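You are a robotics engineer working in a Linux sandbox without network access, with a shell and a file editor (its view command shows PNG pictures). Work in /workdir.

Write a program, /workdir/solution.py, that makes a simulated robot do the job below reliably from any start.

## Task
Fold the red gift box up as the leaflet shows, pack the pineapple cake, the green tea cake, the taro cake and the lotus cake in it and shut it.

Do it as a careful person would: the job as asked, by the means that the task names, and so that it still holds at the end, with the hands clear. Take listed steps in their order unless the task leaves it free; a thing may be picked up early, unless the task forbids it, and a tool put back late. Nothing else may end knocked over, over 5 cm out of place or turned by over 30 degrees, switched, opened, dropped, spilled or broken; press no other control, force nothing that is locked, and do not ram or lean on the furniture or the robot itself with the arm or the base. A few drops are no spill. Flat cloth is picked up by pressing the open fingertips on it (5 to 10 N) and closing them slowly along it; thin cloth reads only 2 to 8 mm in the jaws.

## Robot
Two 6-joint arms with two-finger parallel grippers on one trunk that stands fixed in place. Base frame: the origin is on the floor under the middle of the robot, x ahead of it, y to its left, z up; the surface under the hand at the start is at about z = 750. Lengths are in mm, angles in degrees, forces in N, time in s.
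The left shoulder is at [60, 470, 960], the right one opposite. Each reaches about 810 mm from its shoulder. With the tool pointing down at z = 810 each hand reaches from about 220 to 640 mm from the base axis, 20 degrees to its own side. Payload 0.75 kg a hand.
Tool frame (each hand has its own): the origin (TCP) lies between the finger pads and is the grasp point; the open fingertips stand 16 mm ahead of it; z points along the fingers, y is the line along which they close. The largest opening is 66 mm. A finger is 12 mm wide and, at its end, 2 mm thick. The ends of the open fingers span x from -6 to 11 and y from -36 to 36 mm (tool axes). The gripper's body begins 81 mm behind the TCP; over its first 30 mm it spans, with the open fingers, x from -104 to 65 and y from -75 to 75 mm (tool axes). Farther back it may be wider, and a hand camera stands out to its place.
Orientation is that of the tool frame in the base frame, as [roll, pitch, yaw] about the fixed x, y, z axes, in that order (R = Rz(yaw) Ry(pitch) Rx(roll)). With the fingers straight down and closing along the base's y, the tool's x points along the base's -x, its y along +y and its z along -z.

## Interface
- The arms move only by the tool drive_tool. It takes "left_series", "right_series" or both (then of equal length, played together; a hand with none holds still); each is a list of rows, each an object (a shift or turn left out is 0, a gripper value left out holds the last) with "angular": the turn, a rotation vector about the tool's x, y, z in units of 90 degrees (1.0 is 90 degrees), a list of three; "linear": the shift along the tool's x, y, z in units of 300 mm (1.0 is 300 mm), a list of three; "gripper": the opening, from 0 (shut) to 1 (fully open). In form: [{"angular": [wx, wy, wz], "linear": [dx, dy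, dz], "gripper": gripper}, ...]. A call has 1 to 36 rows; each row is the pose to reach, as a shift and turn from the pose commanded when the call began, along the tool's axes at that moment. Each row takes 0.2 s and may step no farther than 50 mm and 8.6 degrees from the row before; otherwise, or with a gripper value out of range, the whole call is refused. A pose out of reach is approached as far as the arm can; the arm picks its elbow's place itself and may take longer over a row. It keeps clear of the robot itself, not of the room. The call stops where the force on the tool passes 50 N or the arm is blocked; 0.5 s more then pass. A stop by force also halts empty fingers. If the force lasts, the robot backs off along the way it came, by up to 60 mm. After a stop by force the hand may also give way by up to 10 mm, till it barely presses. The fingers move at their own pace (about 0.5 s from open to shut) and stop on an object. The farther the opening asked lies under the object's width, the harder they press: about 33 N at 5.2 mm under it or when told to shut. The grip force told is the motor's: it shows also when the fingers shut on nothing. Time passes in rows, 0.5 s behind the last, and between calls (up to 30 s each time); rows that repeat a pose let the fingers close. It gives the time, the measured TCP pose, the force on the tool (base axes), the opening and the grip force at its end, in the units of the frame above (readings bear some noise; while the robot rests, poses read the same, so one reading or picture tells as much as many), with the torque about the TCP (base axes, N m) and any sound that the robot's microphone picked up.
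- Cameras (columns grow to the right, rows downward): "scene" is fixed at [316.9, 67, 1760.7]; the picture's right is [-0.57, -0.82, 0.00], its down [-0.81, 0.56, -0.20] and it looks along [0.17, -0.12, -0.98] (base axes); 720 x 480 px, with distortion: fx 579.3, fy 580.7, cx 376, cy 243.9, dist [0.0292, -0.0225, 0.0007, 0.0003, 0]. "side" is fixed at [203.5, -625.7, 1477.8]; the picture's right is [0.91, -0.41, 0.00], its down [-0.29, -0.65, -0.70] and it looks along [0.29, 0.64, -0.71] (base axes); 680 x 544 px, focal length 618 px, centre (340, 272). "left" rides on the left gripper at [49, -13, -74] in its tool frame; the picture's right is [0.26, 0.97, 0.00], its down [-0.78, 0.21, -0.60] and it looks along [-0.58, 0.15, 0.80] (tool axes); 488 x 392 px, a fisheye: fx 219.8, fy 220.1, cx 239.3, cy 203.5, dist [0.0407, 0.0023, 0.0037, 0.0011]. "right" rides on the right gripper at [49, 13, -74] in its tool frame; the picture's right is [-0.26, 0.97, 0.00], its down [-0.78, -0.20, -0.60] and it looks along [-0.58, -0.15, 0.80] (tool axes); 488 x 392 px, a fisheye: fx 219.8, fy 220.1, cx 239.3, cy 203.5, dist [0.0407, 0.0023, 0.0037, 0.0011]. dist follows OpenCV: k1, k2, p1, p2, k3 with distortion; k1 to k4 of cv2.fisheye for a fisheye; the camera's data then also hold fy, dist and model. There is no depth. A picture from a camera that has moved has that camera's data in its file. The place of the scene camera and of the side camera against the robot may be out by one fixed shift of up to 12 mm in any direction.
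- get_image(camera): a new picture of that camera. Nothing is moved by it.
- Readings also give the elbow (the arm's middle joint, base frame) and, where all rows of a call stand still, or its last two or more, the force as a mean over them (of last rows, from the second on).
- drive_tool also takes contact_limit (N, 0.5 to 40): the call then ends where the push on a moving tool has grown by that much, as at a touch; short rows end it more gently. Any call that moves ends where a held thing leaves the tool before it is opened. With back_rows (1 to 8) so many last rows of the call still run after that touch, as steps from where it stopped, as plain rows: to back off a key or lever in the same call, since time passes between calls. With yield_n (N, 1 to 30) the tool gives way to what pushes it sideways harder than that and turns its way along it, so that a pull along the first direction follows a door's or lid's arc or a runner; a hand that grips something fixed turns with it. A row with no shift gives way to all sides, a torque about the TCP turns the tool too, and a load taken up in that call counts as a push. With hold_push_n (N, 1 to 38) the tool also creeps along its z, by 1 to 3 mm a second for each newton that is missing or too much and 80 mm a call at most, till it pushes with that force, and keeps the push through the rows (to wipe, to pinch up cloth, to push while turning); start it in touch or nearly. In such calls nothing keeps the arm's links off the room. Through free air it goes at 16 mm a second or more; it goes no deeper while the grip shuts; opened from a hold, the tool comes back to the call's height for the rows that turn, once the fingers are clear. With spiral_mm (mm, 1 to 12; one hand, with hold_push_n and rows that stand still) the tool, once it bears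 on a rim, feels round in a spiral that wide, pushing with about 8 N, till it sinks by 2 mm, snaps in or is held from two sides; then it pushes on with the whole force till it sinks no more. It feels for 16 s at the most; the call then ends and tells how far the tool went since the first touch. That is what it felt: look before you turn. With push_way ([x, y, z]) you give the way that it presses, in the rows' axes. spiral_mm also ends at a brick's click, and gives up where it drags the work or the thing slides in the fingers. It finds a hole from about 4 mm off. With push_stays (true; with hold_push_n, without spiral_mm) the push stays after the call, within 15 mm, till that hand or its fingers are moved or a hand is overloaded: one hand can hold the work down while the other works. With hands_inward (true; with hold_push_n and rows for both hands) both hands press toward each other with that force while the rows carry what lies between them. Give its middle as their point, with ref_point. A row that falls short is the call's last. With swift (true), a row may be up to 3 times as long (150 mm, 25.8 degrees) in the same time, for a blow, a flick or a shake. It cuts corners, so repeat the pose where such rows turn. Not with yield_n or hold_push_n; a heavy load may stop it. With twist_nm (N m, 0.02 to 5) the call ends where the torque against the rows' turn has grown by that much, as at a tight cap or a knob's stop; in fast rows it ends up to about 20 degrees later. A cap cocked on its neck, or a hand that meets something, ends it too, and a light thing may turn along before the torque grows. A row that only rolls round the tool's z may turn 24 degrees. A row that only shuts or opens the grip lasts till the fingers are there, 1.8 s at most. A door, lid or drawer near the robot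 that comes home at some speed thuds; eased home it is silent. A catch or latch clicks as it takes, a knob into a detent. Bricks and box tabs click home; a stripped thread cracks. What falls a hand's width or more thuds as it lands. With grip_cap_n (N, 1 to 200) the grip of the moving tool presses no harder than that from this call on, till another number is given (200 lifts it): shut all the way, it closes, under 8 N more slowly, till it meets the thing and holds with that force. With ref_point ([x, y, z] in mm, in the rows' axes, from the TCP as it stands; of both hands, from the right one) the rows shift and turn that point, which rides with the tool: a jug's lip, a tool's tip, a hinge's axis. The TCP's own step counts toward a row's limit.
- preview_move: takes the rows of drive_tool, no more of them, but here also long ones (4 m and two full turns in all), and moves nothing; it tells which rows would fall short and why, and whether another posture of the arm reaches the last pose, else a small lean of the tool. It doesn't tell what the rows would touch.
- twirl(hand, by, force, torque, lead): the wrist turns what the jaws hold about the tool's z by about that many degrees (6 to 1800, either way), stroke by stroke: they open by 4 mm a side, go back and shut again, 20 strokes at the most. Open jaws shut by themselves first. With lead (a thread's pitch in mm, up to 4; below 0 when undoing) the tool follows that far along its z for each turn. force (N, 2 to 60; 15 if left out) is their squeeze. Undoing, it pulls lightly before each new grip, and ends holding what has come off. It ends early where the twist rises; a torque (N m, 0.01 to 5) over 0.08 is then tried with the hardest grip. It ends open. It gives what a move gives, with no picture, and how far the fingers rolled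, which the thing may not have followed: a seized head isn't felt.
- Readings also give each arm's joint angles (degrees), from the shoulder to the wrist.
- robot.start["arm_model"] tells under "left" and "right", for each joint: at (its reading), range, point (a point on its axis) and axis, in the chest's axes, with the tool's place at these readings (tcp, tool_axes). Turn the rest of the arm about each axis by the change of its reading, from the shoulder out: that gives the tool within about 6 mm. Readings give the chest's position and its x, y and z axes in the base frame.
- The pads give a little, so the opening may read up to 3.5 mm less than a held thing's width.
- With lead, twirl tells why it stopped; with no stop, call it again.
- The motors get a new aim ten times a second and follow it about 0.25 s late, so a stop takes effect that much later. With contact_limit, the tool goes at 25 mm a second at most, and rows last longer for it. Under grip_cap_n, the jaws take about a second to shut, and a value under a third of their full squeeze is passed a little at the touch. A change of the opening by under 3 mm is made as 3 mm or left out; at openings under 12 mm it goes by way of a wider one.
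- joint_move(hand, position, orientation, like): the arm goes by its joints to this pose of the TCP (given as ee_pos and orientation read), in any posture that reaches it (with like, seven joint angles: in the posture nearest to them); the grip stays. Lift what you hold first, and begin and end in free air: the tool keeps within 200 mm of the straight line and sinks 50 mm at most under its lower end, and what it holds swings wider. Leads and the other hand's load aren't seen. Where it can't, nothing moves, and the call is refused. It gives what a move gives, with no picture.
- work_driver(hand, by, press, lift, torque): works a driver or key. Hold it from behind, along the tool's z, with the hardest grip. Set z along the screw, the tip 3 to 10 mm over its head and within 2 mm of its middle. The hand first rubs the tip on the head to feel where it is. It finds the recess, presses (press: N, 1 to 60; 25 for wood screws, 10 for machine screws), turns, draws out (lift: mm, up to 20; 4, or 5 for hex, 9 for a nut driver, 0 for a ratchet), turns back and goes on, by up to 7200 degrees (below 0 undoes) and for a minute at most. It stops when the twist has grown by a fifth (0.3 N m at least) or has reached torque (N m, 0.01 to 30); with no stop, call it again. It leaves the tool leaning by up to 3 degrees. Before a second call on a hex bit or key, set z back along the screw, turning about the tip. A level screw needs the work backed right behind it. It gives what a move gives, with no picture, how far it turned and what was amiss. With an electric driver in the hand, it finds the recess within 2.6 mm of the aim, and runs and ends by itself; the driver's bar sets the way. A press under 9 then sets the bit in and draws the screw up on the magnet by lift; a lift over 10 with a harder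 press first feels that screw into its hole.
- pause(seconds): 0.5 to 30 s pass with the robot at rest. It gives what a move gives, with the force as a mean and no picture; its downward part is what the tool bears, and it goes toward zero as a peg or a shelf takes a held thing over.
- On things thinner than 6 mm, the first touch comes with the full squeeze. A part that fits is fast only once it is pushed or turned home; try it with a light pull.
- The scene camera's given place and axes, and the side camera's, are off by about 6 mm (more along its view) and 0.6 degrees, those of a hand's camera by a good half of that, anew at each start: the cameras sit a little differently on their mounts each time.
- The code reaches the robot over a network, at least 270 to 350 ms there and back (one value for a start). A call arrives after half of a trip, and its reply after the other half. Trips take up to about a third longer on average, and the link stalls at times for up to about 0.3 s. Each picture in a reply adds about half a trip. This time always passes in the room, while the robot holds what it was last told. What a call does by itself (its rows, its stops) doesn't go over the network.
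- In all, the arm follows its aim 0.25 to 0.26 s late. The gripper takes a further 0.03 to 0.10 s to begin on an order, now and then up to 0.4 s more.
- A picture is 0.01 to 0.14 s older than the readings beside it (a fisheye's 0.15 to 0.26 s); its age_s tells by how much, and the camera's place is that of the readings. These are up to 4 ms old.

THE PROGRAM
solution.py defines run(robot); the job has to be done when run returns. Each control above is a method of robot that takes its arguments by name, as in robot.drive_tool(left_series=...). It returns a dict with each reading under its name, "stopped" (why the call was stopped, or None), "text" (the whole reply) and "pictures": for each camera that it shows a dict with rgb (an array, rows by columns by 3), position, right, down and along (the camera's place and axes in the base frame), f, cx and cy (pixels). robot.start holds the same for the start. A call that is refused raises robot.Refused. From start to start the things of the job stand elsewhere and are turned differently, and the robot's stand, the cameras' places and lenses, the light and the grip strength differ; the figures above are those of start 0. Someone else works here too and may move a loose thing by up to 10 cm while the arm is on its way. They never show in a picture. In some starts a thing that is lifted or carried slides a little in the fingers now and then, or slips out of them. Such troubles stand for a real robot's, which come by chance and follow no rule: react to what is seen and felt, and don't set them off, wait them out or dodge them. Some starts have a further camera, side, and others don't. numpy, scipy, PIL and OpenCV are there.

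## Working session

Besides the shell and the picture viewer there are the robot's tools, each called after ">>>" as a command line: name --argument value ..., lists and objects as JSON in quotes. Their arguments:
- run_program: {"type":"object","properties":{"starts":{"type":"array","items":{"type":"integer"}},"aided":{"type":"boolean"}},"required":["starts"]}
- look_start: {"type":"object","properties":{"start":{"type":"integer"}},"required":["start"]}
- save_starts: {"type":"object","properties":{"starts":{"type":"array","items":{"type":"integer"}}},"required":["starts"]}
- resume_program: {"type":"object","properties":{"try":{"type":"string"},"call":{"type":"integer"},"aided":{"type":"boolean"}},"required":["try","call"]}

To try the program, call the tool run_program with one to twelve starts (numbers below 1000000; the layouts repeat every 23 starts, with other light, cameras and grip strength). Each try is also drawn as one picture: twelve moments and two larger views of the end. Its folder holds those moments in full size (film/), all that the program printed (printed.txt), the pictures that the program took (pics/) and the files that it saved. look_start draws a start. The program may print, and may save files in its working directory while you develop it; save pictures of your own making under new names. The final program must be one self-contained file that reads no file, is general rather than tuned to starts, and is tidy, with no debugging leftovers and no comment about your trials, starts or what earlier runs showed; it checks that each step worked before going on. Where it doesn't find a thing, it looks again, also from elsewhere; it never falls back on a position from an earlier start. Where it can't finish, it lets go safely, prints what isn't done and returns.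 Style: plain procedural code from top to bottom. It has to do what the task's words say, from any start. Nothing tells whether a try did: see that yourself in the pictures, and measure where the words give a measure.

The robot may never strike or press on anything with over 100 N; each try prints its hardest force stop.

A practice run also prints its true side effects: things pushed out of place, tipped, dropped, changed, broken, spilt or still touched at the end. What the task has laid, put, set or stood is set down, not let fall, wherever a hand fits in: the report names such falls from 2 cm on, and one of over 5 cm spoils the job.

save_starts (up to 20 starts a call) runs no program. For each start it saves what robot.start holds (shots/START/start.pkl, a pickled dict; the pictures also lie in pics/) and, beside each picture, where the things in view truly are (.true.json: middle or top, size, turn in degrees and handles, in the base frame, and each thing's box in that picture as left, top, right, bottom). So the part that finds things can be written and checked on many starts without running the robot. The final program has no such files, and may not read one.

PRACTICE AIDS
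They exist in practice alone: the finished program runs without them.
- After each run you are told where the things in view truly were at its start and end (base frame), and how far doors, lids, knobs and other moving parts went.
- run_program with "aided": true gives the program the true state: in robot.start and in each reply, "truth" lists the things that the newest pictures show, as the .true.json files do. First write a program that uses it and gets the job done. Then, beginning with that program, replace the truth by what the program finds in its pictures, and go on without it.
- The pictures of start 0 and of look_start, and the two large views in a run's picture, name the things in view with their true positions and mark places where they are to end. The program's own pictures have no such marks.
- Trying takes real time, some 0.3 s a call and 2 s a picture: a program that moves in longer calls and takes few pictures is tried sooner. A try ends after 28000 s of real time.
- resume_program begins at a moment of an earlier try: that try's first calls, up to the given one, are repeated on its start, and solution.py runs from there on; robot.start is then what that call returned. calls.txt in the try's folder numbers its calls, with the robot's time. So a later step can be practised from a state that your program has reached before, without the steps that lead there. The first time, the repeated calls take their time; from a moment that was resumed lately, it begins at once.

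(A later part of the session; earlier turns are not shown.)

```bash
cd /workdir/dev; cat c.py v.py t.py
```

```text
# ---------------------------------------------------------------- seeing

def snap(name):
    """A new picture, with the camera's corrected pose."""
    pic = dict(STATE["robot"].get_image(camera=name)["pictures"][name], name=name)
    pic["pose"] = tip_pose(name) @ ARM[name]["mount"] if name in HANDS else STATE["fixed"][name]
    return pic


def level(x, y, z, yaw):
    return shift(x, y, z) @ turn(2, yaw)


def from_above(pic, image, z, cell):
    """The image laid out on the level plane z: rows along x from 0, columns along y from -750."""
    X, Y = np.meshgrid(np.arange(0, 900, cell), np.arange(-750, 750, cell), indexing="ij")
    at = project(pic, apply(inv(pic["pose"]), np.stack([X, Y, np.full(X.shape, z)], -1))).astype(np.float32)
    return cv2.remap(image, at[..., 0], at[..., 1], cv2.INTER_LINEAR)


def search_blank(pic, z):
    """Rough pose of the flat blank in a picture, and the share of it that is seen red."""
    red, even = redness(pic)
    votes = np.where(red > 0.22, 1.0, np.where(even[..., 1] > 0.6, -1.0, 0.0)).astype(np.float32)
    plan = from_above(pic, votes, z + CARD, 4.0)
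    best = (-np.inf, None)
    for yaw in np.radians(np.arange(0, 360, 3)):
        shape = np.zeros((151, 151), np.float32)
        for panel in PANELS.values():
            corners = np.array(panel[4]) @ turn(2, yaw)[:2, :2].T / 4 + 75
            cv2.fillPoly(shape, [np.round(corners[:, ::-1] * 8).astype(np.int32)], 1, shift=3)
        score = cv2.filter2D(plan, -1, 2 * shape - cv2.dilate(shape, np.ones((7, 7))), borderType=cv2.BORDER_CONSTANT)
        i, j = np.unravel_index(np.argmax(score), score.shape)
        if score[i, j] / shape.sum() > best[0]:
            best = (score[i, j] / shape.sum(), level(4.0 * i, 4.0 * j - 750, z, yaw))
    return best


def fit_view(pic, view, reaches):
    """Pose of the flat blank in the camera's axes, and how firmly the picture fixes it; None if it doesn't fit."""
    for reach in reaches:
        _, P, pixels, normals, _ = silhouette(pic, view, {})
        gap = find_edges(pic, pixels, normals, reach) if len(P) else np.zeros(0)
        seen = np.isfinite(gap)
        if seen.sum() < 50:
            return None
        P, normals, goal = P[seen], normals[seen], (pixels + normals * gap[:, None])[seen]
        for _ in range(4):
            misses = [np.sum((project(pic, apply(view @ twist(v), P)) - goal) * normals, 1)
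                      for v in np.vstack([np.zeros(6), 1e-4 * np.eye(6)])]
            J = (np.array(misses[1:]) - misses[0]).T / 1e-4
            weight = 1 / (1 + (5 * misses[0] / reach) ** 2)
            firmness = J.T @ (J * weight[:, None]) + np.diag([0.01] * 3 + [100] * 3)
            view = view @ twist(-np.linalg.solve(firmness, J.T @ (weight * misses[0])))
    return (view, firmness) if np.median(np.abs(misses[0])) < 0.45 else None


def calibrate():
    """Fit joint offsets, camera mounts and the blank's places to all pictures of the flat blank."""
    views, places = STATE["views"], STATE["places"]
    rigid = np.r_[1, 1, 1, np.radians([1, 1, 1])]
    spreads = {"table": np.array([30.0])}
    for hand in HANDS:
        spreads[hand, "offsets"] = np.radians([1.5, 0.7, 1, 3, 3, 2])
        spreads[hand, "mount"] = rigid * [3, 3, 3, 0.5, 0.5, 0.3]
        spreads[hand, "base"] = rigid * [1.5, 1.5, 1.5, 0.25, 0.25, 0.1]
    spreads.update({name: rigid * [8, 8, 12, 0.7, 0.7, 0.7] for name in STATE["fixed"]})
    spreads.update({i: np.array([30, 30, 0.1]) for i in range(len(places))})
    cuts = np.cumsum([len(v) for v in spreads.values()])

    def unpack(x):
        return {key: part * spreads[key] for key, part in zip(spreads, np.split(x, cuts[:-1]))}

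    def place(p, i):
        return places[i] @ level(p[i][0], p[i][1], p["table"][0], p[i][2])

    def camera(p, pic):
        name = pic["name"]
        if name not in HANDS:
            return camera_pose(pic) @ twist(p[name])
        return (base(p, name) @ links(name, pic["q"] + p[name, "offsets"])[6] @ TIP @ twist(p[name, "mount"])
                @ ARM[name]["given_mount"])

    def base(p, hand):
        return shift(60, 470 * SIDE[hand], 900) @ twist(p[hand, "base"]) @ shift(-60, -470 * SIDE[hand], -900)

    def misfit(x, fits):
        p = unpack(x)
        return np.concatenate([x] + [root @ untwist(inv(view) @ inv(camera(p, pic)) @ place(p, pic["place"]))
                                     for pic, view, root in fits])

    x = np.zeros(cuts[-1])
    for wide in (True, False):
        fits, p = [], unpack(x)
        for pic in views:
            reaches = (36, 30, 24, 18, 12, 8, 5, 3) if wide and pic["name"] in HANDS else (10, 6, 3, 3)
            fit = fit_view(pic, inv(camera(p, pic)) @ place(p, pic["place"]), reaches)
            if fit:
                doubt = 0.3 * np.linalg.inv(fit[1]) + np.diag((rigid * [0.4, 0.4, 0.4, 0.08, 0.08, 0.08]) ** 2)
                fits.append((pic, fit[0], np.linalg.cholesky(np.linalg.inv(doubt)).T))
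        result = least_squares(misfit, x, args=(fits,), loss="soft_l1", f_scale=2.5, max_nfev=12)
        x = result.x
    p = unpack(x)
    for hand in HANDS:
        arm = ARM[hand]
        arm.update(base=base(p, hand), offsets=p[hand, "offsets"], mount=twist(p[hand, "mount"]) @ arm["given_mount"])
        arm["aim"] = tip_pose(hand, arm["wanted"])
    for pic in views:
        if pic["name"] not in HANDS:
            STATE["fixed"][pic["name"]] = camera(p, pic)
    places[:] = [place(p, i) for i in range(len(places))]
    STATE["box"] = places[-1]
    good = np.abs(result.fun[len(x):].reshape(-1, 6)).max(1) < 5
    return {name: sum(ok for ok, fit in zip(good, fits) if fit[0]["name"] == name) for name in HANDS + tuple(STATE["fixed"])}


LOOKS = [[-8, 45, 48, -14, 86, -72], [12, 27, 88, -41, 64, -56], [4, 13, 105, -52, 53, -17], [-5, 20, 90, -6, 72, -27],
         [0, 14, 113, 24, 30, 10], [0, 33, 72, 23, 81, 37], [-2, 40, 54, 27, 59, 112], [-14, 28, 93, 60, 35, 104]]


def survey(looks):
    """Take pictures of the flat blank with every camera, and calibrate on them."""
    STATE.setdefault("places", []).append(STATE["box"])
    place = len(STATE["places"]) - 1
    STATE["views"] += [dict(snap(name), place=place) for name in STATE["fixed"]]
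    middle = apply(STATE["box"], [0, 35, 0])
    for hand in HANDS:
        waist = np.arctan2(470 - SIDE[hand] * middle[1], middle[0] - 60)
        for look in looks:
            rows = swing(hand, np.radians(look) + [waist, 0, 0, 0, 0, 0], 66)
            send({hand: rows + rows[-1:] * 2})
            STATE["views"].append(dict(snap(hand), place=place, q=ARM[hand]["q"]))
        send({hand: swing(hand, HOME)})
    return calibrate()


def votes(pic):
    """+1 where the picture shows red card, -1 where it shows the table, 0 elsewhere; at half size."""
    if "votes" not in pic:
        red, even = redness(pic)
        pic["votes"] = np.where(red > 0.22, 1, np.where(even[..., 1] > 0.5, -1, 0)).astype(np.float32)[::2, ::2]
    return pic["votes"]


OUTLINES = {name: np.vstack([np.linspace(a, b, 1 + int(np.linalg.norm(np.subtract(b, a)) / 30), endpoint=False)
                             for a, b in zip(panel[4], panel[4][1:] + panel[4][:1])]) for name, panel in PANELS.items()}


def overlap(pics, box, folds):
    """How well the model covers the red in the pictures, and no table."""
    frames = panel_frames(folds)
    points = np.vstack([apply(box @ frames[name], np.c_[P, np.full(len(P), CARD / 2)]) for name, P in OUTLINES.items()])
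    cuts = np.cumsum([len(P) for P in OUTLINES.values()])[:-1]
    score = 0.0
    for pic in pics:
        mask = np.zeros(votes(pic).shape, np.uint8)
        for part in np.split(np.round(project(pic, apply(inv(pic["pose"]), points)) * 4).astype(np.int32), cuts):
            cv2.fillPoly(mask, [part], 1, shift=3)
        score += votes(pic)[mask > 0].sum() / max((votes(pic) > 0).sum(), 1000)
    return score / len(pics)


def fit_edges(pics, box, folds, names, reaches=(8, 5, 3)):
    """Refine the box's place and the named folds on the card's outline; also gives how firmly each is fixed."""
    folds = dict(folds)
    spread = np.r_[10, 10, 0.1, [0.5 if name[:3] == "top" else 8.0 for name in names]]
    for reach in reaches:
        marks = []
        for pic in pics:
            panel, P, pixels, normals, _ = silhouette(pic, inv(pic["pose"]) @ box, folds)
            gap = find_edges(pic, pixels, normals, reach) if len(P) else np.zeros(0)
            seen = np.isfinite(gap)
            index = [list(PANELS).index(name) for name in panel[seen]]
            marks.append((pic, index, np.c_[P[seen], np.ones(seen.sum())], normals[seen], (pixels + normals * gap[:, None])[seen]))

        def misses(x):
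            x = x * spread
            frames = np.array(list(panel_frames({**folds, **{n: folds.get(n, 0) + d for n, d in zip(names, x[3:])}}).values()))
            return np.concatenate([np.sum((project(pic, np.einsum("nij,nj->ni", (inv(pic["pose"]) @ box @ level(x[0], x[1], 0, x[2]) @ frames)[index], P))
                                           - goal) * normals, 1) for pic, index, P, normals, goal in marks])

        x = np.zeros(len(spread))
        first = misses(x)
        J = np.array([misses(step) - first for step in 1e-3 * np.eye(len(x))]).T / 1e-3
        for _ in range(6):
            weight = 1 / (1 + (4 * (first + J @ x) / reach) ** 2)
            firmness = 0.25 * J.T @ (J * weight[:, None]) + np.eye(len(x))
            x = -np.linalg.solve(firmness, 0.25 * J.T @ (weight * first))
        x = x * spread
        box = box @ level(x[0], x[1], 0, x[2])
        folds.update({n: folds.get(n, 0) + d for n, d in zip(names, x[3:])})
    return box, folds, np.sqrt(np.diag(np.linalg.inv(firmness))) * spread


RANGES = {"front": (0, 108), "back": (0, 108), "lid": (-84, 96), "tuck": (-48, 108), "outer": (0, 96), "top": (0, 96),
          "inner": (0, 96), "fear": (-60, 108), "bear": (-60, 108), "wing": (-24, 108)}


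def fit_box(pics, groups):
    """Bring the model into line with the pictures; each group names folds that are searched for together."""
    box, folds = STATE["box"], dict(STATE["folds"])
    for step in (12, 6, 3):
        for names in map(str.split, groups):
            ranges = [np.arange(*RANGES[name.strip("+-")] + (6.0 * len(names),)) if step > 3 else folds[name] + np.arange(-6, 7, 3)
                      for name in names]
            old = [folds.get(name, 0) for name in names]
            best = max(itertools.product(*ranges),
                       key=lambda new: overlap(pics, box, {**folds, **dict(zip(names, new))}) - 2e-5 * np.abs(np.subtract(new, old)).sum())
            folds.update(zip(names, best))
        for _ in range(12):
            tries = [box] + [box @ level(x, y, 0, w / 150) for x, y, w in step * np.vstack([np.eye(3), -np.eye(3)])]
            best = np.argmax([overlap(pics, T, folds) for T in tries])
            if best == 0:
                break
            box = tries[best]
    STATE["box"], STATE["folds"], STATE["doubt"] = fit_edges(pics, box, folds, [name for name in folds if name not in STATE["latched"]])
    return overlap(pics, STATE["box"], STATE["folds"])


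# ---------------------------------------------------------------- placing the hands

UP, AHEAD = np.array([0, 0, 1.0]), np.array([1.0, 0, 0])


def axes(z, x):
    z = unit(z)
    y = unit(np.cross(z, x))
    return np.c_[np.cross(y, z), y, z]


def tool(p, z, x):
    return STATE["box"] @ pose(axes(z, x), p)


HAND_CORNERS = np.array([(x, s * y, z) for s in (1, -1) for x, y, z in
                         ((-30, 75, -97), (22, 75, -97), (-107, 22, -108), (-107, 22, -152), (63, 26, -85), (0, 36, 0))])


def reachable(hand, T):
    """Whether the arm gets there, with the hand clear of the robot's own platform."""
    corners = apply(T, HAND_CORNERS)
    if np.any((corners[:, 0] < 224) & (corners[:, 2] < 860)):
        return False
    try:
        return joints_for(hand, T)[4] > np.radians(15)
    except Trouble:
        return False


def leaning(hand, p, least=20):
    """A fingertip pose at p with the hand leaning to its own side, as upright as the reach allows."""
    for tilt in range(least, 46, 5):
        for ahead in (0, 0.2, 0.4):
            T = pose(axes([ahead, -SIDE[hand] * np.tan(np.radians(tilt)), -1], -AHEAD), p)
            if reachable(hand, shift(8, -8 * SIDE[hand], -5) @ T) and reachable(hand, shift(0, 0, 40) @ T):
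                return T
    return None


def watching(hand):
    """A posture beside the box from which the hand's camera sees all of it."""
    middle = STATE["box"][:3, 3]
    eye = np.array([middle[0] - 30, middle[1] + 230 * SIDE[hand], middle[2] + 270])
    view = axes(middle + [0, 0, 30] - eye, -SIDE[hand] * AHEAD)
    return joints_for(hand, pose(view, eye) @ turn(0, np.radians(-12)) @ inv(ARM[hand]["mount"]))


def look(*groups):
    """Step back, take a picture with every camera, and bring the model of the box up to date."""
    rows = {hand: swing(hand, watching(hand), 66) for hand in HANDS}
    send({hand: rows[hand] + rows[hand][-1:] for hand in HANDS})
    for hand in HANDS:
        if ARM[hand]["guessed"]:
            jump(hand, watching(hand))
    STATE["pics"] = [snap(name) for name in HANDS + tuple(STATE["fixed"])]
    return fit_box(STATE["pics"], groups)


def find_table(pics):
    """Map how far each place lies inside the table's edge."""
    z = STATE["box"][2, 3]
    pale = sum(from_above(pic, np.float32(redness(pic)[1].min(2) > 0.6), z, 5.0) for pic in pics)
    plan = cv2.morphologyEx(np.uint8(pale > 1.5), cv2.MORPH_OPEN, np.ones((7, 7)))
    hull = cv2.fillConvexPoly(np.zeros_like(plan), cv2.convexHull(cv2.findNonZero(plan)), 1)
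    STATE["table"] = 5.0 * cv2.distanceTransform(hull, cv2.DIST_L2, 5)


def on_table(p, margin):
    return STATE["table"][np.clip(p[0] / 5, 0, 179).astype(int), np.clip(p[1] / 5 + 150, 0, 299).astype(int)] >= margin


MIDDLE = shift(0, 42, 0)


def drag_blank(goal):
    """Drag the flat blank toward a pose, with the fingertips of both hands pressed on it."""
    spots = [(u, v) for v, wide in ((-80, 110), (-30, 180), (30, 180), (80, 110), (130, 70), (175, 100), (235, 50))
             for u in np.linspace(-wide, wide, 1 + wide // 20)]
    start = STATE["box"] @ MIDDLE
    way = untwist(inv(start) @ goal @ MIDDLE)
    for share in (1, 0.7, 0.5, 0.35, 0.2):
        path = [start @ twist(way * share * t) @ inv(MIDDLE) for t in np.linspace(0, 1, 7)]
        tracks = [np.array([apply(T, [u, v, CARD + 1]) for T in path]) for u, v in spots]
        tracks = [P for P in tracks if all(295 < p[0] < max(goal[0, 3] + 160, start[0, 3] + 60) and on_table(p, 20) for p in P)]
        usable = [[P for P in tracks if all(leaning(hand, p) is not None for p in P)] for hand in HANDS]
        pairs = [(np.min(P[:, 1] - Q[:, 1]), P, Q) for P in usable[0] for Q in usable[1]]
        apart, *pair = max(pairs, key=lambda pair: pair[0], default=[0])
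        if apart > 170:
            break
    else:
        raise Trouble("the flat box can't be reached with both hands")
    poses = {hand: [leaning(hand, p) for p in P] for hand, P in zip(HANDS, pair)}
    send({hand: swing(hand, joints_for(hand, shift(0, 0, 40) @ poses[hand][0]), 0) for hand in HANDS})
    send({hand: route(hand, poses[hand][:1], 50) + route(hand, poses[hand][:1], force=-8 * UP) for hand in HANDS})
    send({hand: [(command_for(hand, blend(A, B, t), 2 * unit(B[:3, 3] - A[:3, 3]) - 8 * UP), 0)
                 for A, B in zip(poses[hand], poses[hand][1:]) for t in (0.33, 0.67, 1)] for hand in HANDS}, contact_limit=30)
    send({hand: route(hand, [poses[hand][-1]]) + route(hand, [shift(0, 0, 40) @ poses[hand][-1]]) for hand in HANDS})
    STATE["box"] = path[-1]


def make_pushes():
    """Strokes of a fingertip against the blank's edge: its track, and the shift and turn of the blank's middle.

    Places are complex numbers in the blank's own axes; each stroke has nine steps."""
    half = [(0 - 96j, 1j), (45 - 107j, 1j), (95 - 104j, 1j), (152 - 51j, 1j), (183 - 49j, 1j), (152 + 51j, -1j), (183 + 49j, -1j),
            (0 + 258j, -1j), (38 + 258j, -1j), (135 - 72j, -1), (135 + 72j, -1), (200 - 33j, -1), (200, -1), (200 + 33j, -1),
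            (120 + 171j, -1), (72 + 223j, -1)]
    pushes = []
    for point, inward in half + [(-np.conj(point), -np.conj(inward)) for point, inward in half]:
        for slant, length in itertools.product((-0.3, 0.01, 0.3), (20, 35, 55, 80, 110, 150)):
            lever, way = point - 42j - 4 * inward, inward * np.exp(1j * slant)
            spin = (np.conj(lever) * way).imag / 115 ** 2
            turns = np.exp(1j * spin * np.linspace(0, length, 9) / abs(way + 1j * spin * lever))
            shifts = way * (turns - 1) / (1j * spin)
            pushes.append([shifts + turns * lever - 9 * inward * (np.arange(9) == 0), shifts, turns])
    return np.transpose(pushes, (1, 0, 2))


PUSHES = make_pushes()
CORNERS = np.array([complex(u, v - 42) for outline in OUTLINES.values() for u, v in outline if np.hypot(u, v - 42) > 165])


def rate_pushes(place, facing, goal, farthest):
    """For each stroke from a pose of the blank: how far from the goal it ends, its hand, its track and its end."""
    track, middle, turns = place + facing * PUSHES[0], place + facing * PUSHES[1], facing * PUSHES[2]
    miss = np.hypot(np.abs(middle[:, -1] - complex(*goal[:2, 3])), 200 * np.angle(turns[:, -1] / complex(*goal[:2, 0])))
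    free = on_table((track.real, track.imag), 15) & (track.real > 292) & (track.real < farthest + 150)
    free &= on_table((middle.real, middle.imag), 45) & (middle.real < farthest + 20)
    for top, _ in STATE["cakes"].values():
        cake = (complex(*top[:2, 3]) - middle[:, 2::2]) / turns[:, 2::2]
        free[:, 2::2] &= np.abs(cake[..., None] - CORNERS).min(2) > 45
        free &= np.abs(track - complex(*top[:2, 3])) > 60
    ease = []
    for hand in HANDS:
        ray = track - complex(60, 470 * SIDE[hand])
        outward = np.diff(np.abs(ray)) / np.abs(np.diff(ray))
        ease.append(np.minimum(0.6 - outward.max(1), (680 - np.abs(ray).max(1)) / 200))
    miss[~free.all(1) | (np.max(ease, 0) < 0)] = np.inf
    return miss, np.argmax(ease, 0), track, middle[:, -1], turns[:, -1]


def push_blank(goal):
    """Push the flat blank by its edge toward a pose, with the first of the few strokes that lead nearest."""
    start, goal = STATE["box"] @ MIDDLE, goal @ MIDDLE
    farthest = max(start[0, 3], goal[0, 3] + 25)
    miss, hands, tracks, places, facings = rate_pushes(complex(*start[:2, 3]), complex(*start[:2, 0]), goal, farthest)
    plans = beam = [(miss[i], i, places[i], facings[i]) for i in np.argsort(miss)[:max(1, np.isfinite(miss).sum())]]
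    for toll in (14, 24, 32):
        longer = []
        for _, first, *end in beam:
            further, _, _, *ends = rate_pushes(*end, goal, farthest)
            longer += [(further[i] + toll, first, ends[0][i], ends[1][i]) for i in np.argsort(further)[:6]]
        beam = sorted(longer, key=lambda plan: plan[0])[:100]
        plans = plans + beam
    best = min(plans, key=lambda plan: plan[0] + 0.1 * miss[plan[1]])[1]
    hand = HANDS[hands[best]]
    poses = [leaning(hand, [p.real, p.imag, start[2, 3] - 1]) for p in tracks[best]]
    if np.isinf(miss[best]) or any(T is None for T in poses):
        raise Trouble("the flat box is out of reach")
    send({hand: swing(hand, joints_for(hand, shift(0, 0, 40) @ poses[0]), 0), other(hand): swing(other(hand), HOME)})
    move(hand, poses[0], speed=40, force=-1.5 * UP)
    move(hand, *poses, speed=25, force=-1.5 * UP, contact_limit=20)
    move(hand, shift(0, 0, 40) @ poses[-1])
    STATE["box"] = level(places[best].real, places[best].imag, start[2, 3], np.angle(facings[best])) @ inv(MIDDLE)
```

```bash
cd /workdir/dev; cat s.py l.py; cat an12.py
```

```text
# ---------------------------------------------------------------- folding

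def other(hand):
    return HANDS[hand == "left"]


def go(hand, T, grip=None):
    """Swing the hand through the air to a pose."""
    send({hand: swing(hand, joints_for(hand, T), grip)})


def hold(hand, u, v, tilt=25):
    """Press the card onto the table with the shut fingertips."""
    T = leaning(hand, apply(STATE["box"], [u, v, CARD + 1.5]), tilt)
    if T is None:
        raise Trouble("the box is out of reach")
    go(hand, shift(0, 0, 80) @ T, 0)
    send({hand: route(hand, [shift(0, 0, 10) @ T]) + route(hand, [T], 25) + route(hand, [T], force=-18 * UP)})


def let_go(hand, height=80):
    send({hand: route(hand, [ARM[hand]["aim"]]) + route(hand, [shift(0, 0, height) @ ARM[hand]["aim"]])})


def step_back(hand):
    if ARM[hand]["aim"][2, 3] < STATE["box"][2, 3] + 80:
        let_go(hand)
    send({hand: swing(hand, HOME, 66)})


def crease(name, along=0.0):
    """Frame on the table under a crease of the flat blank, with x toward the flap's free edge."""
    _, axis, sense, at, _ = PANELS[name]
    return STATE["box"] @ (level(at, along, 0, np.pi * (sense > 0)) if axis else level(along, at, 0, sense * np.pi / 2))


def beside(frame, x, z, tilt, grip=0):
    """The hand, leaning away from a crease by tilt, with the inner edge of its lower fingertip at x, z."""
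    T = frame @ shift(x, 0, z) @ turn(1, np.radians(tilt)) @ shift(-grip / 2, 0, 0)
    return T @ pose(axes(-UP, [0, -np.sign(frame[0, 1]), 0]), np.zeros(3))


def pry(hand, frame, length, angle):
    """Lift a flap that lies flat: a fingertip presses on its cut edge and carries that round the crease."""
    out = frame[:3, 0]
    go(hand, beside(frame, length + 3, 60, 14, 66), 66)
    move(hand, beside(frame, length + 3, 8, 14, 66))
    settle(hand)
    rows = route(hand, [beside(frame, length + 3, -1.5, 14, 66)], 20, force=-3 * UP)
    rows += rows[-1:] + route(hand, [beside(frame, length, -1.5, 14, 66)], force=-11 * out - 3 * UP)
    rows += route(hand, [beside(frame, length - 2, 3, 14, 66)], 3.5, force=-11 * out - 2 * UP)
    for a in np.radians(angle) * np.array([0.1, 0.2, 0.33, 0.46, 0.6, 0.74, 0.88, 1, 1]):
        T = beside(frame, length * np.cos(a), length * np.sin(a), 14, 66)
        push = -10 * (np.cos(a) * out + np.sin(a) * UP) + 200 / length * (np.cos(a) * UP - np.sin(a) * out)
        rows.append((command_for(hand, T, push), 66))
    send({hand: rows})
    move(hand, beside(frame, (length + 15) * np.cos(a), (length + 15) * np.sin(a), 14, 66))


def push_over(hand, frame, length, angle, tilt=14):
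    """Where the shut fingertips keep a flap at an angle: under its edge at first, then on its face."""
    a, t = np.radians(angle), np.radians(tilt)
    under = np.clip((90 - tilt - angle) / 20, 0, 1)
    x, z = np.array([np.cos(a), np.sin(a)]) * (length - 9 * (1 - under)) + 3 * np.array([np.sin(a), -0.6 * np.cos(a)])
    return beside(frame, x - 9 * under * np.sin(t) + 3 * under, z + CARD / 2 - 9 * under * np.cos(t), tilt)


def pinching(name, point, way, **folds):
    """The fingertips on either face of a panel at a point of it, having come from its edge along way."""
    T = STATE["box"] @ panel_frames({**STATE["folds"], **folds})[name] @ shift(*point, CARD / 2)
    z = T[:3, :2] @ way
    x = np.cross(T[:3, 2], z)
    return pose(axes(z, -x * np.sign(x[0])), T[:3, 3])


def press_back_wall(hand, angle):
    """Work the back wall up and over to an angle, with the lid as its lever."""
    def at(back, slope):
        return pinching("lid", (0, 183), (0, -1), back=back, lid=slope - back)

    back = STATE["folds"]["back"]
    slope = back + STATE["folds"]["lid"]
    T = at(back, max(slope, 38))
    go(hand, shift(0, 0, 60) @ T @ shift(0, 0, -125), 66)
    move(hand, T @ shift(0, 0, -110), T)
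    move(hand, grip=0)
    path = [(back, max(slope, 38))] + [step for step in ((45, 55), (70, 55), (120, 48), (170, 62)) if back < step[0]]
    angles = np.linspace(back, angle, 2 + int((angle - back) / 8))
    rows = []
    for a in angles:
        push = np.interp(a, [0, 60, 140, 170], [2, 7, 8, 13]) * (np.cos(np.radians(a)) * UP - np.sin(np.radians(a)) * STATE["box"][:3, 1])
        rows.append((command_for(hand, at(a, np.interp(a, *zip(*path))), push), 0))
    send({hand: rows + rows[-1:]})
    move(hand, *[at(a, np.interp(a, [90, 170], [40, 62])) for a in np.linspace(angle, 90, 8)])
    move(hand, grip=66)
    move(hand, ARM[hand]["aim"] @ shift(0, 0, -110))


def press_front_wall(hand, angle):
    """Push the front wall, which is off the table already, up and over to an angle."""
    frame = crease("front", 28 * np.sign(STATE["box"][0, 0]))
    start = STATE["folds"]["front"] - 3
    T = push_over(hand, frame, 53, start, 30)
    go(hand, shift(*(20 * frame[:3, 0] + 60 * UP)) @ T, 0)
    move(hand, shift(*(15 * frame[:3, 0])) @ T)
    rows = []
    for a in np.linspace(start, angle, 2 + int((angle - start) / 8)):
        push = np.interp(a, [30, 140, 170], [2, 4, 9]) * (np.cos(np.radians(a)) * UP - np.sin(np.radians(a)) * frame[:3, 0])
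        rows.append((command_for(hand, push_over(hand, frame, 53, a, 30), push), 0))
    send({hand: rows + rows[-1:]})
    move(hand, *[push_over(hand, frame, 53, a, 30) for a in np.linspace(angle, 70, 8)])
    let_go(hand)


def turn_box(goal):
    """Take the box by its front wall, drawing that upright, and slide it round on the table to a pose."""
    start = STATE["box"] @ shift(0, -34 * np.cos(np.radians(STATE["folds"]["front"])), 0)
    angle = untwist(inv(start) @ goal)[5]
    path = [shift(*(t * (goal - start)[:3, 3])) @ start @ turn(2, t * angle) for t in np.linspace(0, 1, 13)]
    choices = []
    for hand, u, slant, flip in itertools.product(HANDS, (0, -30, 30), (0, -0.25, 0.25, -0.5, 0.5), (1, -1)):
        grasp = pose(axes([slant, 0.035, -1], [flip, 0, 0]), [u, -54.7, 21.5])
        if all(reachable(hand, T @ grasp @ shift(0, 0, z)) for T in path for z in (3, -70)):
            roll = max(abs(joints_for(hand, T @ grasp)[5]) for T in path)
            choices.append((abs(u) / 60 + abs(slant) + roll, hand, grasp))
    if not choices:
        raise Trouble("the box can't be turned from here")
    hand, grasp = min(choices, key=lambda choice: choice[0])[1:]
    go(hand, start @ grasp @ shift(0, 0, -70), 36)
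    move(hand, start @ grasp)
    move(hand, grip=0)
    slide_box(hand, grasp, path)
    release(hand)


def fold_ear(hand, name):
    """Sweep an ear of a standing wall inward with the fingertips, far enough that it stays square."""
    s, end = -PANELS[name][2], 1 if name[0] == "b" else -1
    toward = -STATE["box"][0, :3]

    def at(angle, radius=38):
        F = panel_frames({**STATE["folds"], name: angle})[name]
        p = apply(F, [s * (85 + radius), end * 69, -np.interp(angle, [0, 90], [8, 4])])
        lean = [-s * np.interp(angle, [30, 130], [0.8, 0.5]), end * np.interp(angle, [70, 150], [0, 0.35]), -1]
        return tool([p[0], p[1], 14], lean, toward), STATE["box"][:3, :3] @ F[:3, 2]

    start = STATE["folds"][name] - 25
    go(hand, at(start, 65)[0] @ shift(0, 0, -90), 0)
    move(hand, at(start, 65)[0], at(start)[0])
    rows = []
    for angle in np.linspace(start, 152, 24):
        T, push = at(angle)
        rows.append((command_for(hand, T, 2 * push), 0))
    send({hand: rows})
    move(hand, at(140)[0], at(120)[0], at(100)[0], shift(0, 0, 70) @ at(90)[0])
    STATE["folds"][name] = 88


def roll(hand, n, keys):
    """Lead the inner fingertip over the inner wall: fold angles, place on it, tilt, opening and forces."""
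    s = -PANELS["outer" + n][2]
    frame = crease("outer" + n, 20)
    rows = []
    for A, B in zip(keys, keys[1:]):
        for outer, top, inner, radius, off, tilt, grip, push, drag in np.linspace(A, B, 7)[1:]:
            F = panel_frames({"outer" + n: outer, "top" + n: top, "inner" + n: inner})["inner" + n]
            x, _, z = apply(inv(frame) @ STATE["box"] @ F, [s * (148 + radius), 0, -off])
            rows.append((command_for(hand, beside(frame, x, z, tilt, -grip), (STATE["box"] @ F)[:3, :3] @ [s * drag, 0, push]), grip))
    send({hand: rows})


def roll_side(hand, n):
    """Push a side wall up, roll its inner wall over the ears, and squeeze the two together."""
    frame = crease("outer" + n, 20)
    outer, top, inner = (STATE["folds"].get(name + n, 0) for name in ("outer", "top", "inner"))
    if outer + top + inner < 95:
        go(hand, beside(frame, 125, 80, 35), 0)
        move(hand, beside(frame, 125, 18, 35))
        keys = 2 * [[outer, top, inner, 45, 6, 35, 0, 0, 0]] + [[max(40, outer), 10, inner + 15, 40, 2, 28, 25, 2, 0],
                                                               [88, 12, inner + 25, 38, 2, 20, 60, 2, 0],
                                                               [88, 15, 80, 38, 2, 15, 54, 2, 0]]
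    else:
        go(hand, beside(frame, 90, 130, 25, 66), 66)
        keys = 2 * [[outer, top, inner, 36, 12, 25, 66, 0, 0]] + [[86, top, max(inner, 90 - top), 36, 4, 20, 50, 0, 0]]
    roll(hand, n, keys + [[90, 20, 110, 40, 1, 10, 42, 2, 0], [90, 40, 120, 40, 0, 5, 24, 2, 2], [90, 55, 120, 40, 0, 0, 12, 0, 2]])
    move(hand, grip=0)
    STATE["folds"].update({name + n: 90 for name in ("outer", "top", "inner", "fear", "bear")})


def tip_side(hand, n, grasp, angle, press):
    """Tip the jaws that squeeze a side wall: inward they draw its inner wall down, outward they lift it."""
    corner, a = crease("outer" + n) @ shift(0, 0, 54), np.radians(angle)
    T = corner @ turn(1, -a) @ shift(-22 * np.sin(a), 0, 0) @ inv(corner) @ STATE["box"] @ grasp
    if reachable(hand, T):
        move(hand, T, speed=25, force=-press * UP)


def way_round(hand, grasp, press):
    """Poses by which the hand can slide the box round till the other hand reaches a pose on it."""
    start, side, path = STATE["box"], SIDE[hand], []
    for angle in np.radians(range(0, 170, 8)):
        T = shift(min(1, angle) * (max(365, STATE["bench"][0, 3] - 30) - start[0, 3]), 0, 0) @ start @ turn(2, -side * angle)
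        aside = next((y for y in range(0, 200, 5) if reachable(hand, shift(3, side * (y - 3), 3) @ T @ grasp)), 200)
        path.append(shift(0, side * aside, 0) @ T)
        if reachable(other(hand), shift(12, 12 * side, -6) @ path[-1] @ press):
            return path
    raise Trouble("the side wall can't be turned to the other hand")


def slide_box(hand, grasp, path):
    move(hand, *[shift(0, 0, 1) @ T @ grasp for T in path], speed=90)
    settle(hand, 2)
    STATE["box"] = path[-1]


def press_fold(hand, n, grasp):
    """Turn the squeezed side wall toward the other arm, which lays its fingers on the wall's top and presses it home."""
    press = pose(axes([-0.79 * SIDE[hand], 0.43, -0.43], -UP), [82 * SIDE[hand], -37, 67]) @ shift(0, 0, 10)
    presser, path = other(hand), way_round(hand, grasp, press)
    slide_box(hand, grasp, path)
    tip_side(hand, n, grasp, 13, 6)
    T = STATE["box"] @ press
    aside = shift(0, 60 * SIDE[presser], 10) @ T @ shift(0, 0, -25)
    go(presser, aside, 0)
    move(presser, shift(0, 0, 10) @ T)
    settle(presser)
    for squeeze, push in ((14, 15), (10, 28), (6, 38), (14, 38), (4, 38)):
        if not STATE["heard"]:
            move(presser, T, speed=25, force=-push * UP)
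            move(hand, force=-6 * UP, grip_cap_n=squeeze)
    if STATE["heard"]:
        move(hand, grip=24)
        move(presser, force=-30 * UP)
    move(presser, T)
    move(presser, shift(0, 0, 10) @ T, aside)
    send({presser: swing(presser, HOME, 66)})
    tip_side(hand, n, grasp, 0, 0)
    move(hand, grip=0, grip_cap_n=16)
    slide_box(hand, grasp, path[::-1])


def latch_side(hand, n):
    """Rock the squeezed side wall till its tabs stand over their slots and click in; where that fails, press them in."""
    grasp = inv(STATE["box"]) @ ARM[hand]["aim"]
    grasp[::2, 3] = 85 * SIDE[hand], (tip_pose(hand) - STATE["box"])[2, 3]
    for angle, press in ((8, 10), (-3, 0), (8, 14), (14, 15), (19, 16), (23, 16)):
        if not STATE["heard"]:
            tip_side(hand, n, grasp, angle, press)
    if STATE["heard"]:
        move(hand, grip=40)
    tip_side(hand, n, grasp, 0, 0)
    if not STATE["heard"]:
        step_back(other(hand))
        press_fold(hand, n, grasp)
    if not STATE["heard"]:
        hold(other(hand), -38 * SIDE[hand], -18, 20)
    release(hand, 60)
    step_back(other(hand))


def press_tops():
    """Press the tops of both side walls home."""
    poses = {hand: leaning(hand, apply(STATE["box"], [82 * SIDE[hand], 0, 57]), 15) for hand in HANDS}
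    send({hand: swing(hand, joints_for(hand, shift(0, 0, 25) @ T), 0) for hand, T in poses.items()})
    for hand in HANDS:
        settle(hand)
    send({hand: route(hand, [T], 30) + route(hand, [T], force=-12 * UP) + 3 * route(hand, [T], force=-26 * UP)[-1:] for hand, T in poses.items()})
    send({hand: route(hand, [T]) + route(hand, [shift(0, 0, 40) @ T]) for hand, T in poses.items()})


def bring(hand, goal):
    """Take the finished tray by the side wall next to the hand, and slide it to a pose."""
    grasp = pose(axes(-UP, [0, 1, 0]), [85 * SIDE[hand], 0, 32])
    go(hand, STATE["box"] @ grasp @ shift(0, 0, -60), 34)
    move(hand, STATE["box"] @ grasp)
    move(hand, grip=0)
    move(hand, shift(0, 0, 1) @ goal @ grasp, speed=70)
    settle(hand, 2)
    release(hand, 34)
    STATE["box"] = goal


def hold_ears(hand, n):
    """Draw the front and back walls upright with a fingertip on the slope of an ear of each, and hold the box so."""
    def at(share, angle):
        goal = {"front": angle + 1, "back": angle - 1, "fear" + n: 90, "bear" + n: 90}
        frames = panel_frames({name: STATE["folds"][name] * (1 - share) + goal[name] * share for name in goal})
        a, b = (apply(frames[ear + n], [122 * SIDE[hand], v, CARD / 2]) for ear, v in (("fear", -96), ("bear", 96)))
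        T = tool((a + b) / 2, np.cross(b - a, [1, 0, -0.18 * SIDE[hand]]), np.cross(UP, b - a) * SIDE[hand])
        return T, min(np.linalg.norm(b - a) - 4, 66)

    T, grip = at(0, 90)
    go(hand, shift(0, 0, 50) @ T, grip)
    move(hand, shift(0, 0, 6) @ T)
    settle(hand)
    rows = route(hand, [T], 20, force=-8 * UP)
    stops = [at(share, 97) for share in np.r_[np.linspace(0, 1, 9), 1, 1]] + [at(1, 93)]
    send({hand: rows + [(command_for(hand, T, -13 * UP), grip) for T, grip in stops]})
    STATE["folds"].update(front=87, back=87)


def release(hand, grip=30):
    move(hand, grip=grip)
    move(hand, ARM[hand]["aim"] @ shift(0, 0, -65), grip_cap_n=200)


# ---------------------------------------------------------------- the lid

def lid_frame(panel, **folds):
    return STATE["box"] @ panel_frames({**STATE["folds"], **folds})[panel]


def astride(hand, frame, u, v, slant, off=0.0):
    """The fingertips on either side of a panel's plane, coming from the hand's own side."""
    s, a = SIDE[hand], np.radians(slant)
    return frame @ pose(axes([-s * np.cos(a), -np.sin(a), 0], [0, 45 - slant, 0]), [s * u, v, CARD / 2 + off])


def fold_wing(hand, name):
    """Lead a wing of the upright lid round its crease with one finger, while the other passes behind the lid."""
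    def at(angle, radius=32):
        a = np.radians(angle)
        x, off = radius * np.cos(a) + 3.5 * np.sin(a), radius * np.sin(a) - 2 * np.cos(a)
        grip = 42 if angle < 100 else off + np.interp(angle, [120, 150], [8, 2])
        return astride(hand, lid_frame("lid"), 77 + x, 170, 25, off - grip / 2), grip

    start, end = min(STATE["folds"].get(name, 0), 70) - 28, 157
    go(hand, shift(0, 0, 40) @ at(start, 70)[0], 42)
    move(hand, at(start, 70)[0], at(start)[0])
    settle(hand, 2)
    angles = np.r_[np.linspace(start, end, 22), end, end, np.linspace(end, 88, 8)]
    send({hand: [(command_for(hand, at(a)[0], 3 * lid_frame(name, **{name: a})[:3, 2]), at(a)[1]) for a in angles]})
    move(hand, ARM[hand]["aim"] @ shift(0, 0, -70))
    STATE["folds"][name] = 90


def work_wing(hand, name):
    """One hand stands the lid upright and holds it across its flat tuck flap; the other folds its wing."""
    holder, rest = other(hand), STATE["folds"]["lid"]
    arc = [astride(holder, lid_frame("lid", lid=a), 5, 193, 78) for a in np.linspace(rest, 0, 6)]
    go(holder, arc[0] @ shift(0, 0, -110), 50)
    move(holder, arc[0])
    move(holder, grip=0)
    move(holder, *arc, speed=70, force=-10 * UP)
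    STATE["folds"]["lid"] = 0
    fold_wing(hand, name)
    STATE["folds"]["lid"] = max(rest, -28)
    move(holder, astride(holder, lid_frame("lid"), 5, 193, 78), speed=70, force=-3 * UP)
    move(holder, grip=50)
    move(holder, ARM[holder]["aim"] @ shift(0, 0, -110))


def hold_tray():
    wall = leaning("right", apply(STATE["box"], [-86, 0, 57]), 45)
    go("right", shift(0, -10, 25) @ wall, 0)
    settle("right")
    move("right", wall, speed=30)
    move("right", force=-18 * UP)


def work_tuck():
    """Take the tuck flap by its faces and turn it round its crease."""
    lid, tuck = STATE["folds"]["lid"], STATE["folds"]["tuck"]
    arc = [astride("left", lid_frame("tuck", lid=a, tuck=b), 0, 221, 68) for a, b in
           np.vstack([np.linspace((lid, tuck), (-48, 108), 10), np.linspace((-48, 108), (-30, 55), 5)])]
    hold_tray()
    go("left", arc[0] @ shift(0, 0, -90), 50)
    move("left", arc[0])
    settle("left", 2)
    move("left", grip=0)
    move("left", *arc, speed=70)
    move("left", grip=40)
    move("left", arc[-1] @ shift(0, 0, -70))
    let_go("right")
    STATE["folds"].update(lid=-30, tuck=55)


def lead_tuck():
    """Draw the lid down by its tuck flap with one fingertip, and lead that in behind the front wall."""
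    def at(p, lean):
        R = turn(1, np.radians(lean))[:3, :3] @ axes([0, -0.4, -1], [0, -1, 0])
        return pose(R, p - 33 * R[:, 1] * np.sign(R[0, 1]) + 2 * UP)

    lid, tuck = STATE["folds"]["lid"], STATE["folds"]["tuck"]
    first = at(apply(lid_frame("tuck"), [0, 244, -14]), 0)
    go("left", shift(0, 0, 70) @ first, 66)
    move("left", first)
    settle("left")
    keys = np.array([(lid, tuck, 0, 0), (min(lid + 35, 54), max(tuck, 62), 0, 0), (57, 85, 6, 2), (60, 108, 14, 4), (60, 108, 14, 4), (76, 106, 19, 4)])
    rows = []
    for A, B in zip(keys, keys[1:]):
        for lid, tuck, lean, push in np.linspace(A, B, 4 + int(np.abs(B - A).max() / 4))[1:]:
            F = lid_frame("tuck", lid=lid, tuck=tuck)
            rows.append((command_for("left", at(apply(F, [0, 244, 0]), lean), push * (F[:3, 2] - 0.5 * UP)), 66))
    send({"left": rows})


def work_lid():
    """One hand holds the tray while the other tucks the lid in; then the first presses the lid down."""
    hold_tray()
    lead_tuck()
    shut = leaning("right", apply(STATE["box"], [-45, -15, 55]), 30)
    let_go("right", 45)
    move("right", shift(0, 0, 45) @ shut, shift(0, 0, 14) @ shut, speed=50)
    move("left", ARM["left"]["aim"] @ shift(0, 0, -60), speed=40)
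    for z in (7, 0):
        if tip_pose("right")[2, 3] > ARM["right"]["aim"][2, 3] + 11:
            raise Trouble("the lid doesn't go down")
        move("right", shift(0, 0, z) @ shut, speed=25, force=(z - 12) * UP)
    let_go("right")
    STATE["folds"].update(lid=90, tuck=90)
exec(open('/workdir/solution.py').read()); bad=1
import glob,sys
for f in sorted(glob.glob('/workdir/runs/*/over*.pkl')):
    pics,STATE['box'],T=pickle.load(open(f,'rb'))
    if 'lotus cake' not in T or not any(a in f for a in sys.argv[1:]): continue
    pl=spot_cakes(pics); print(f[14:],len(pics),T['lotus cake']['centre'])
    for xy in pl['lotus']:
        fits=[_check_cake(p,'lotus',xy,14) for p in pics]
        print('  ',xy,[(p['name'][:2],FACES.index(x[1]),*x[0][:2,3].round().astype(int).tolist(),round(float(fit_face(p,xy,x[1],14)[0]),3)) for p,x in zip(pics,fits) if x])
```

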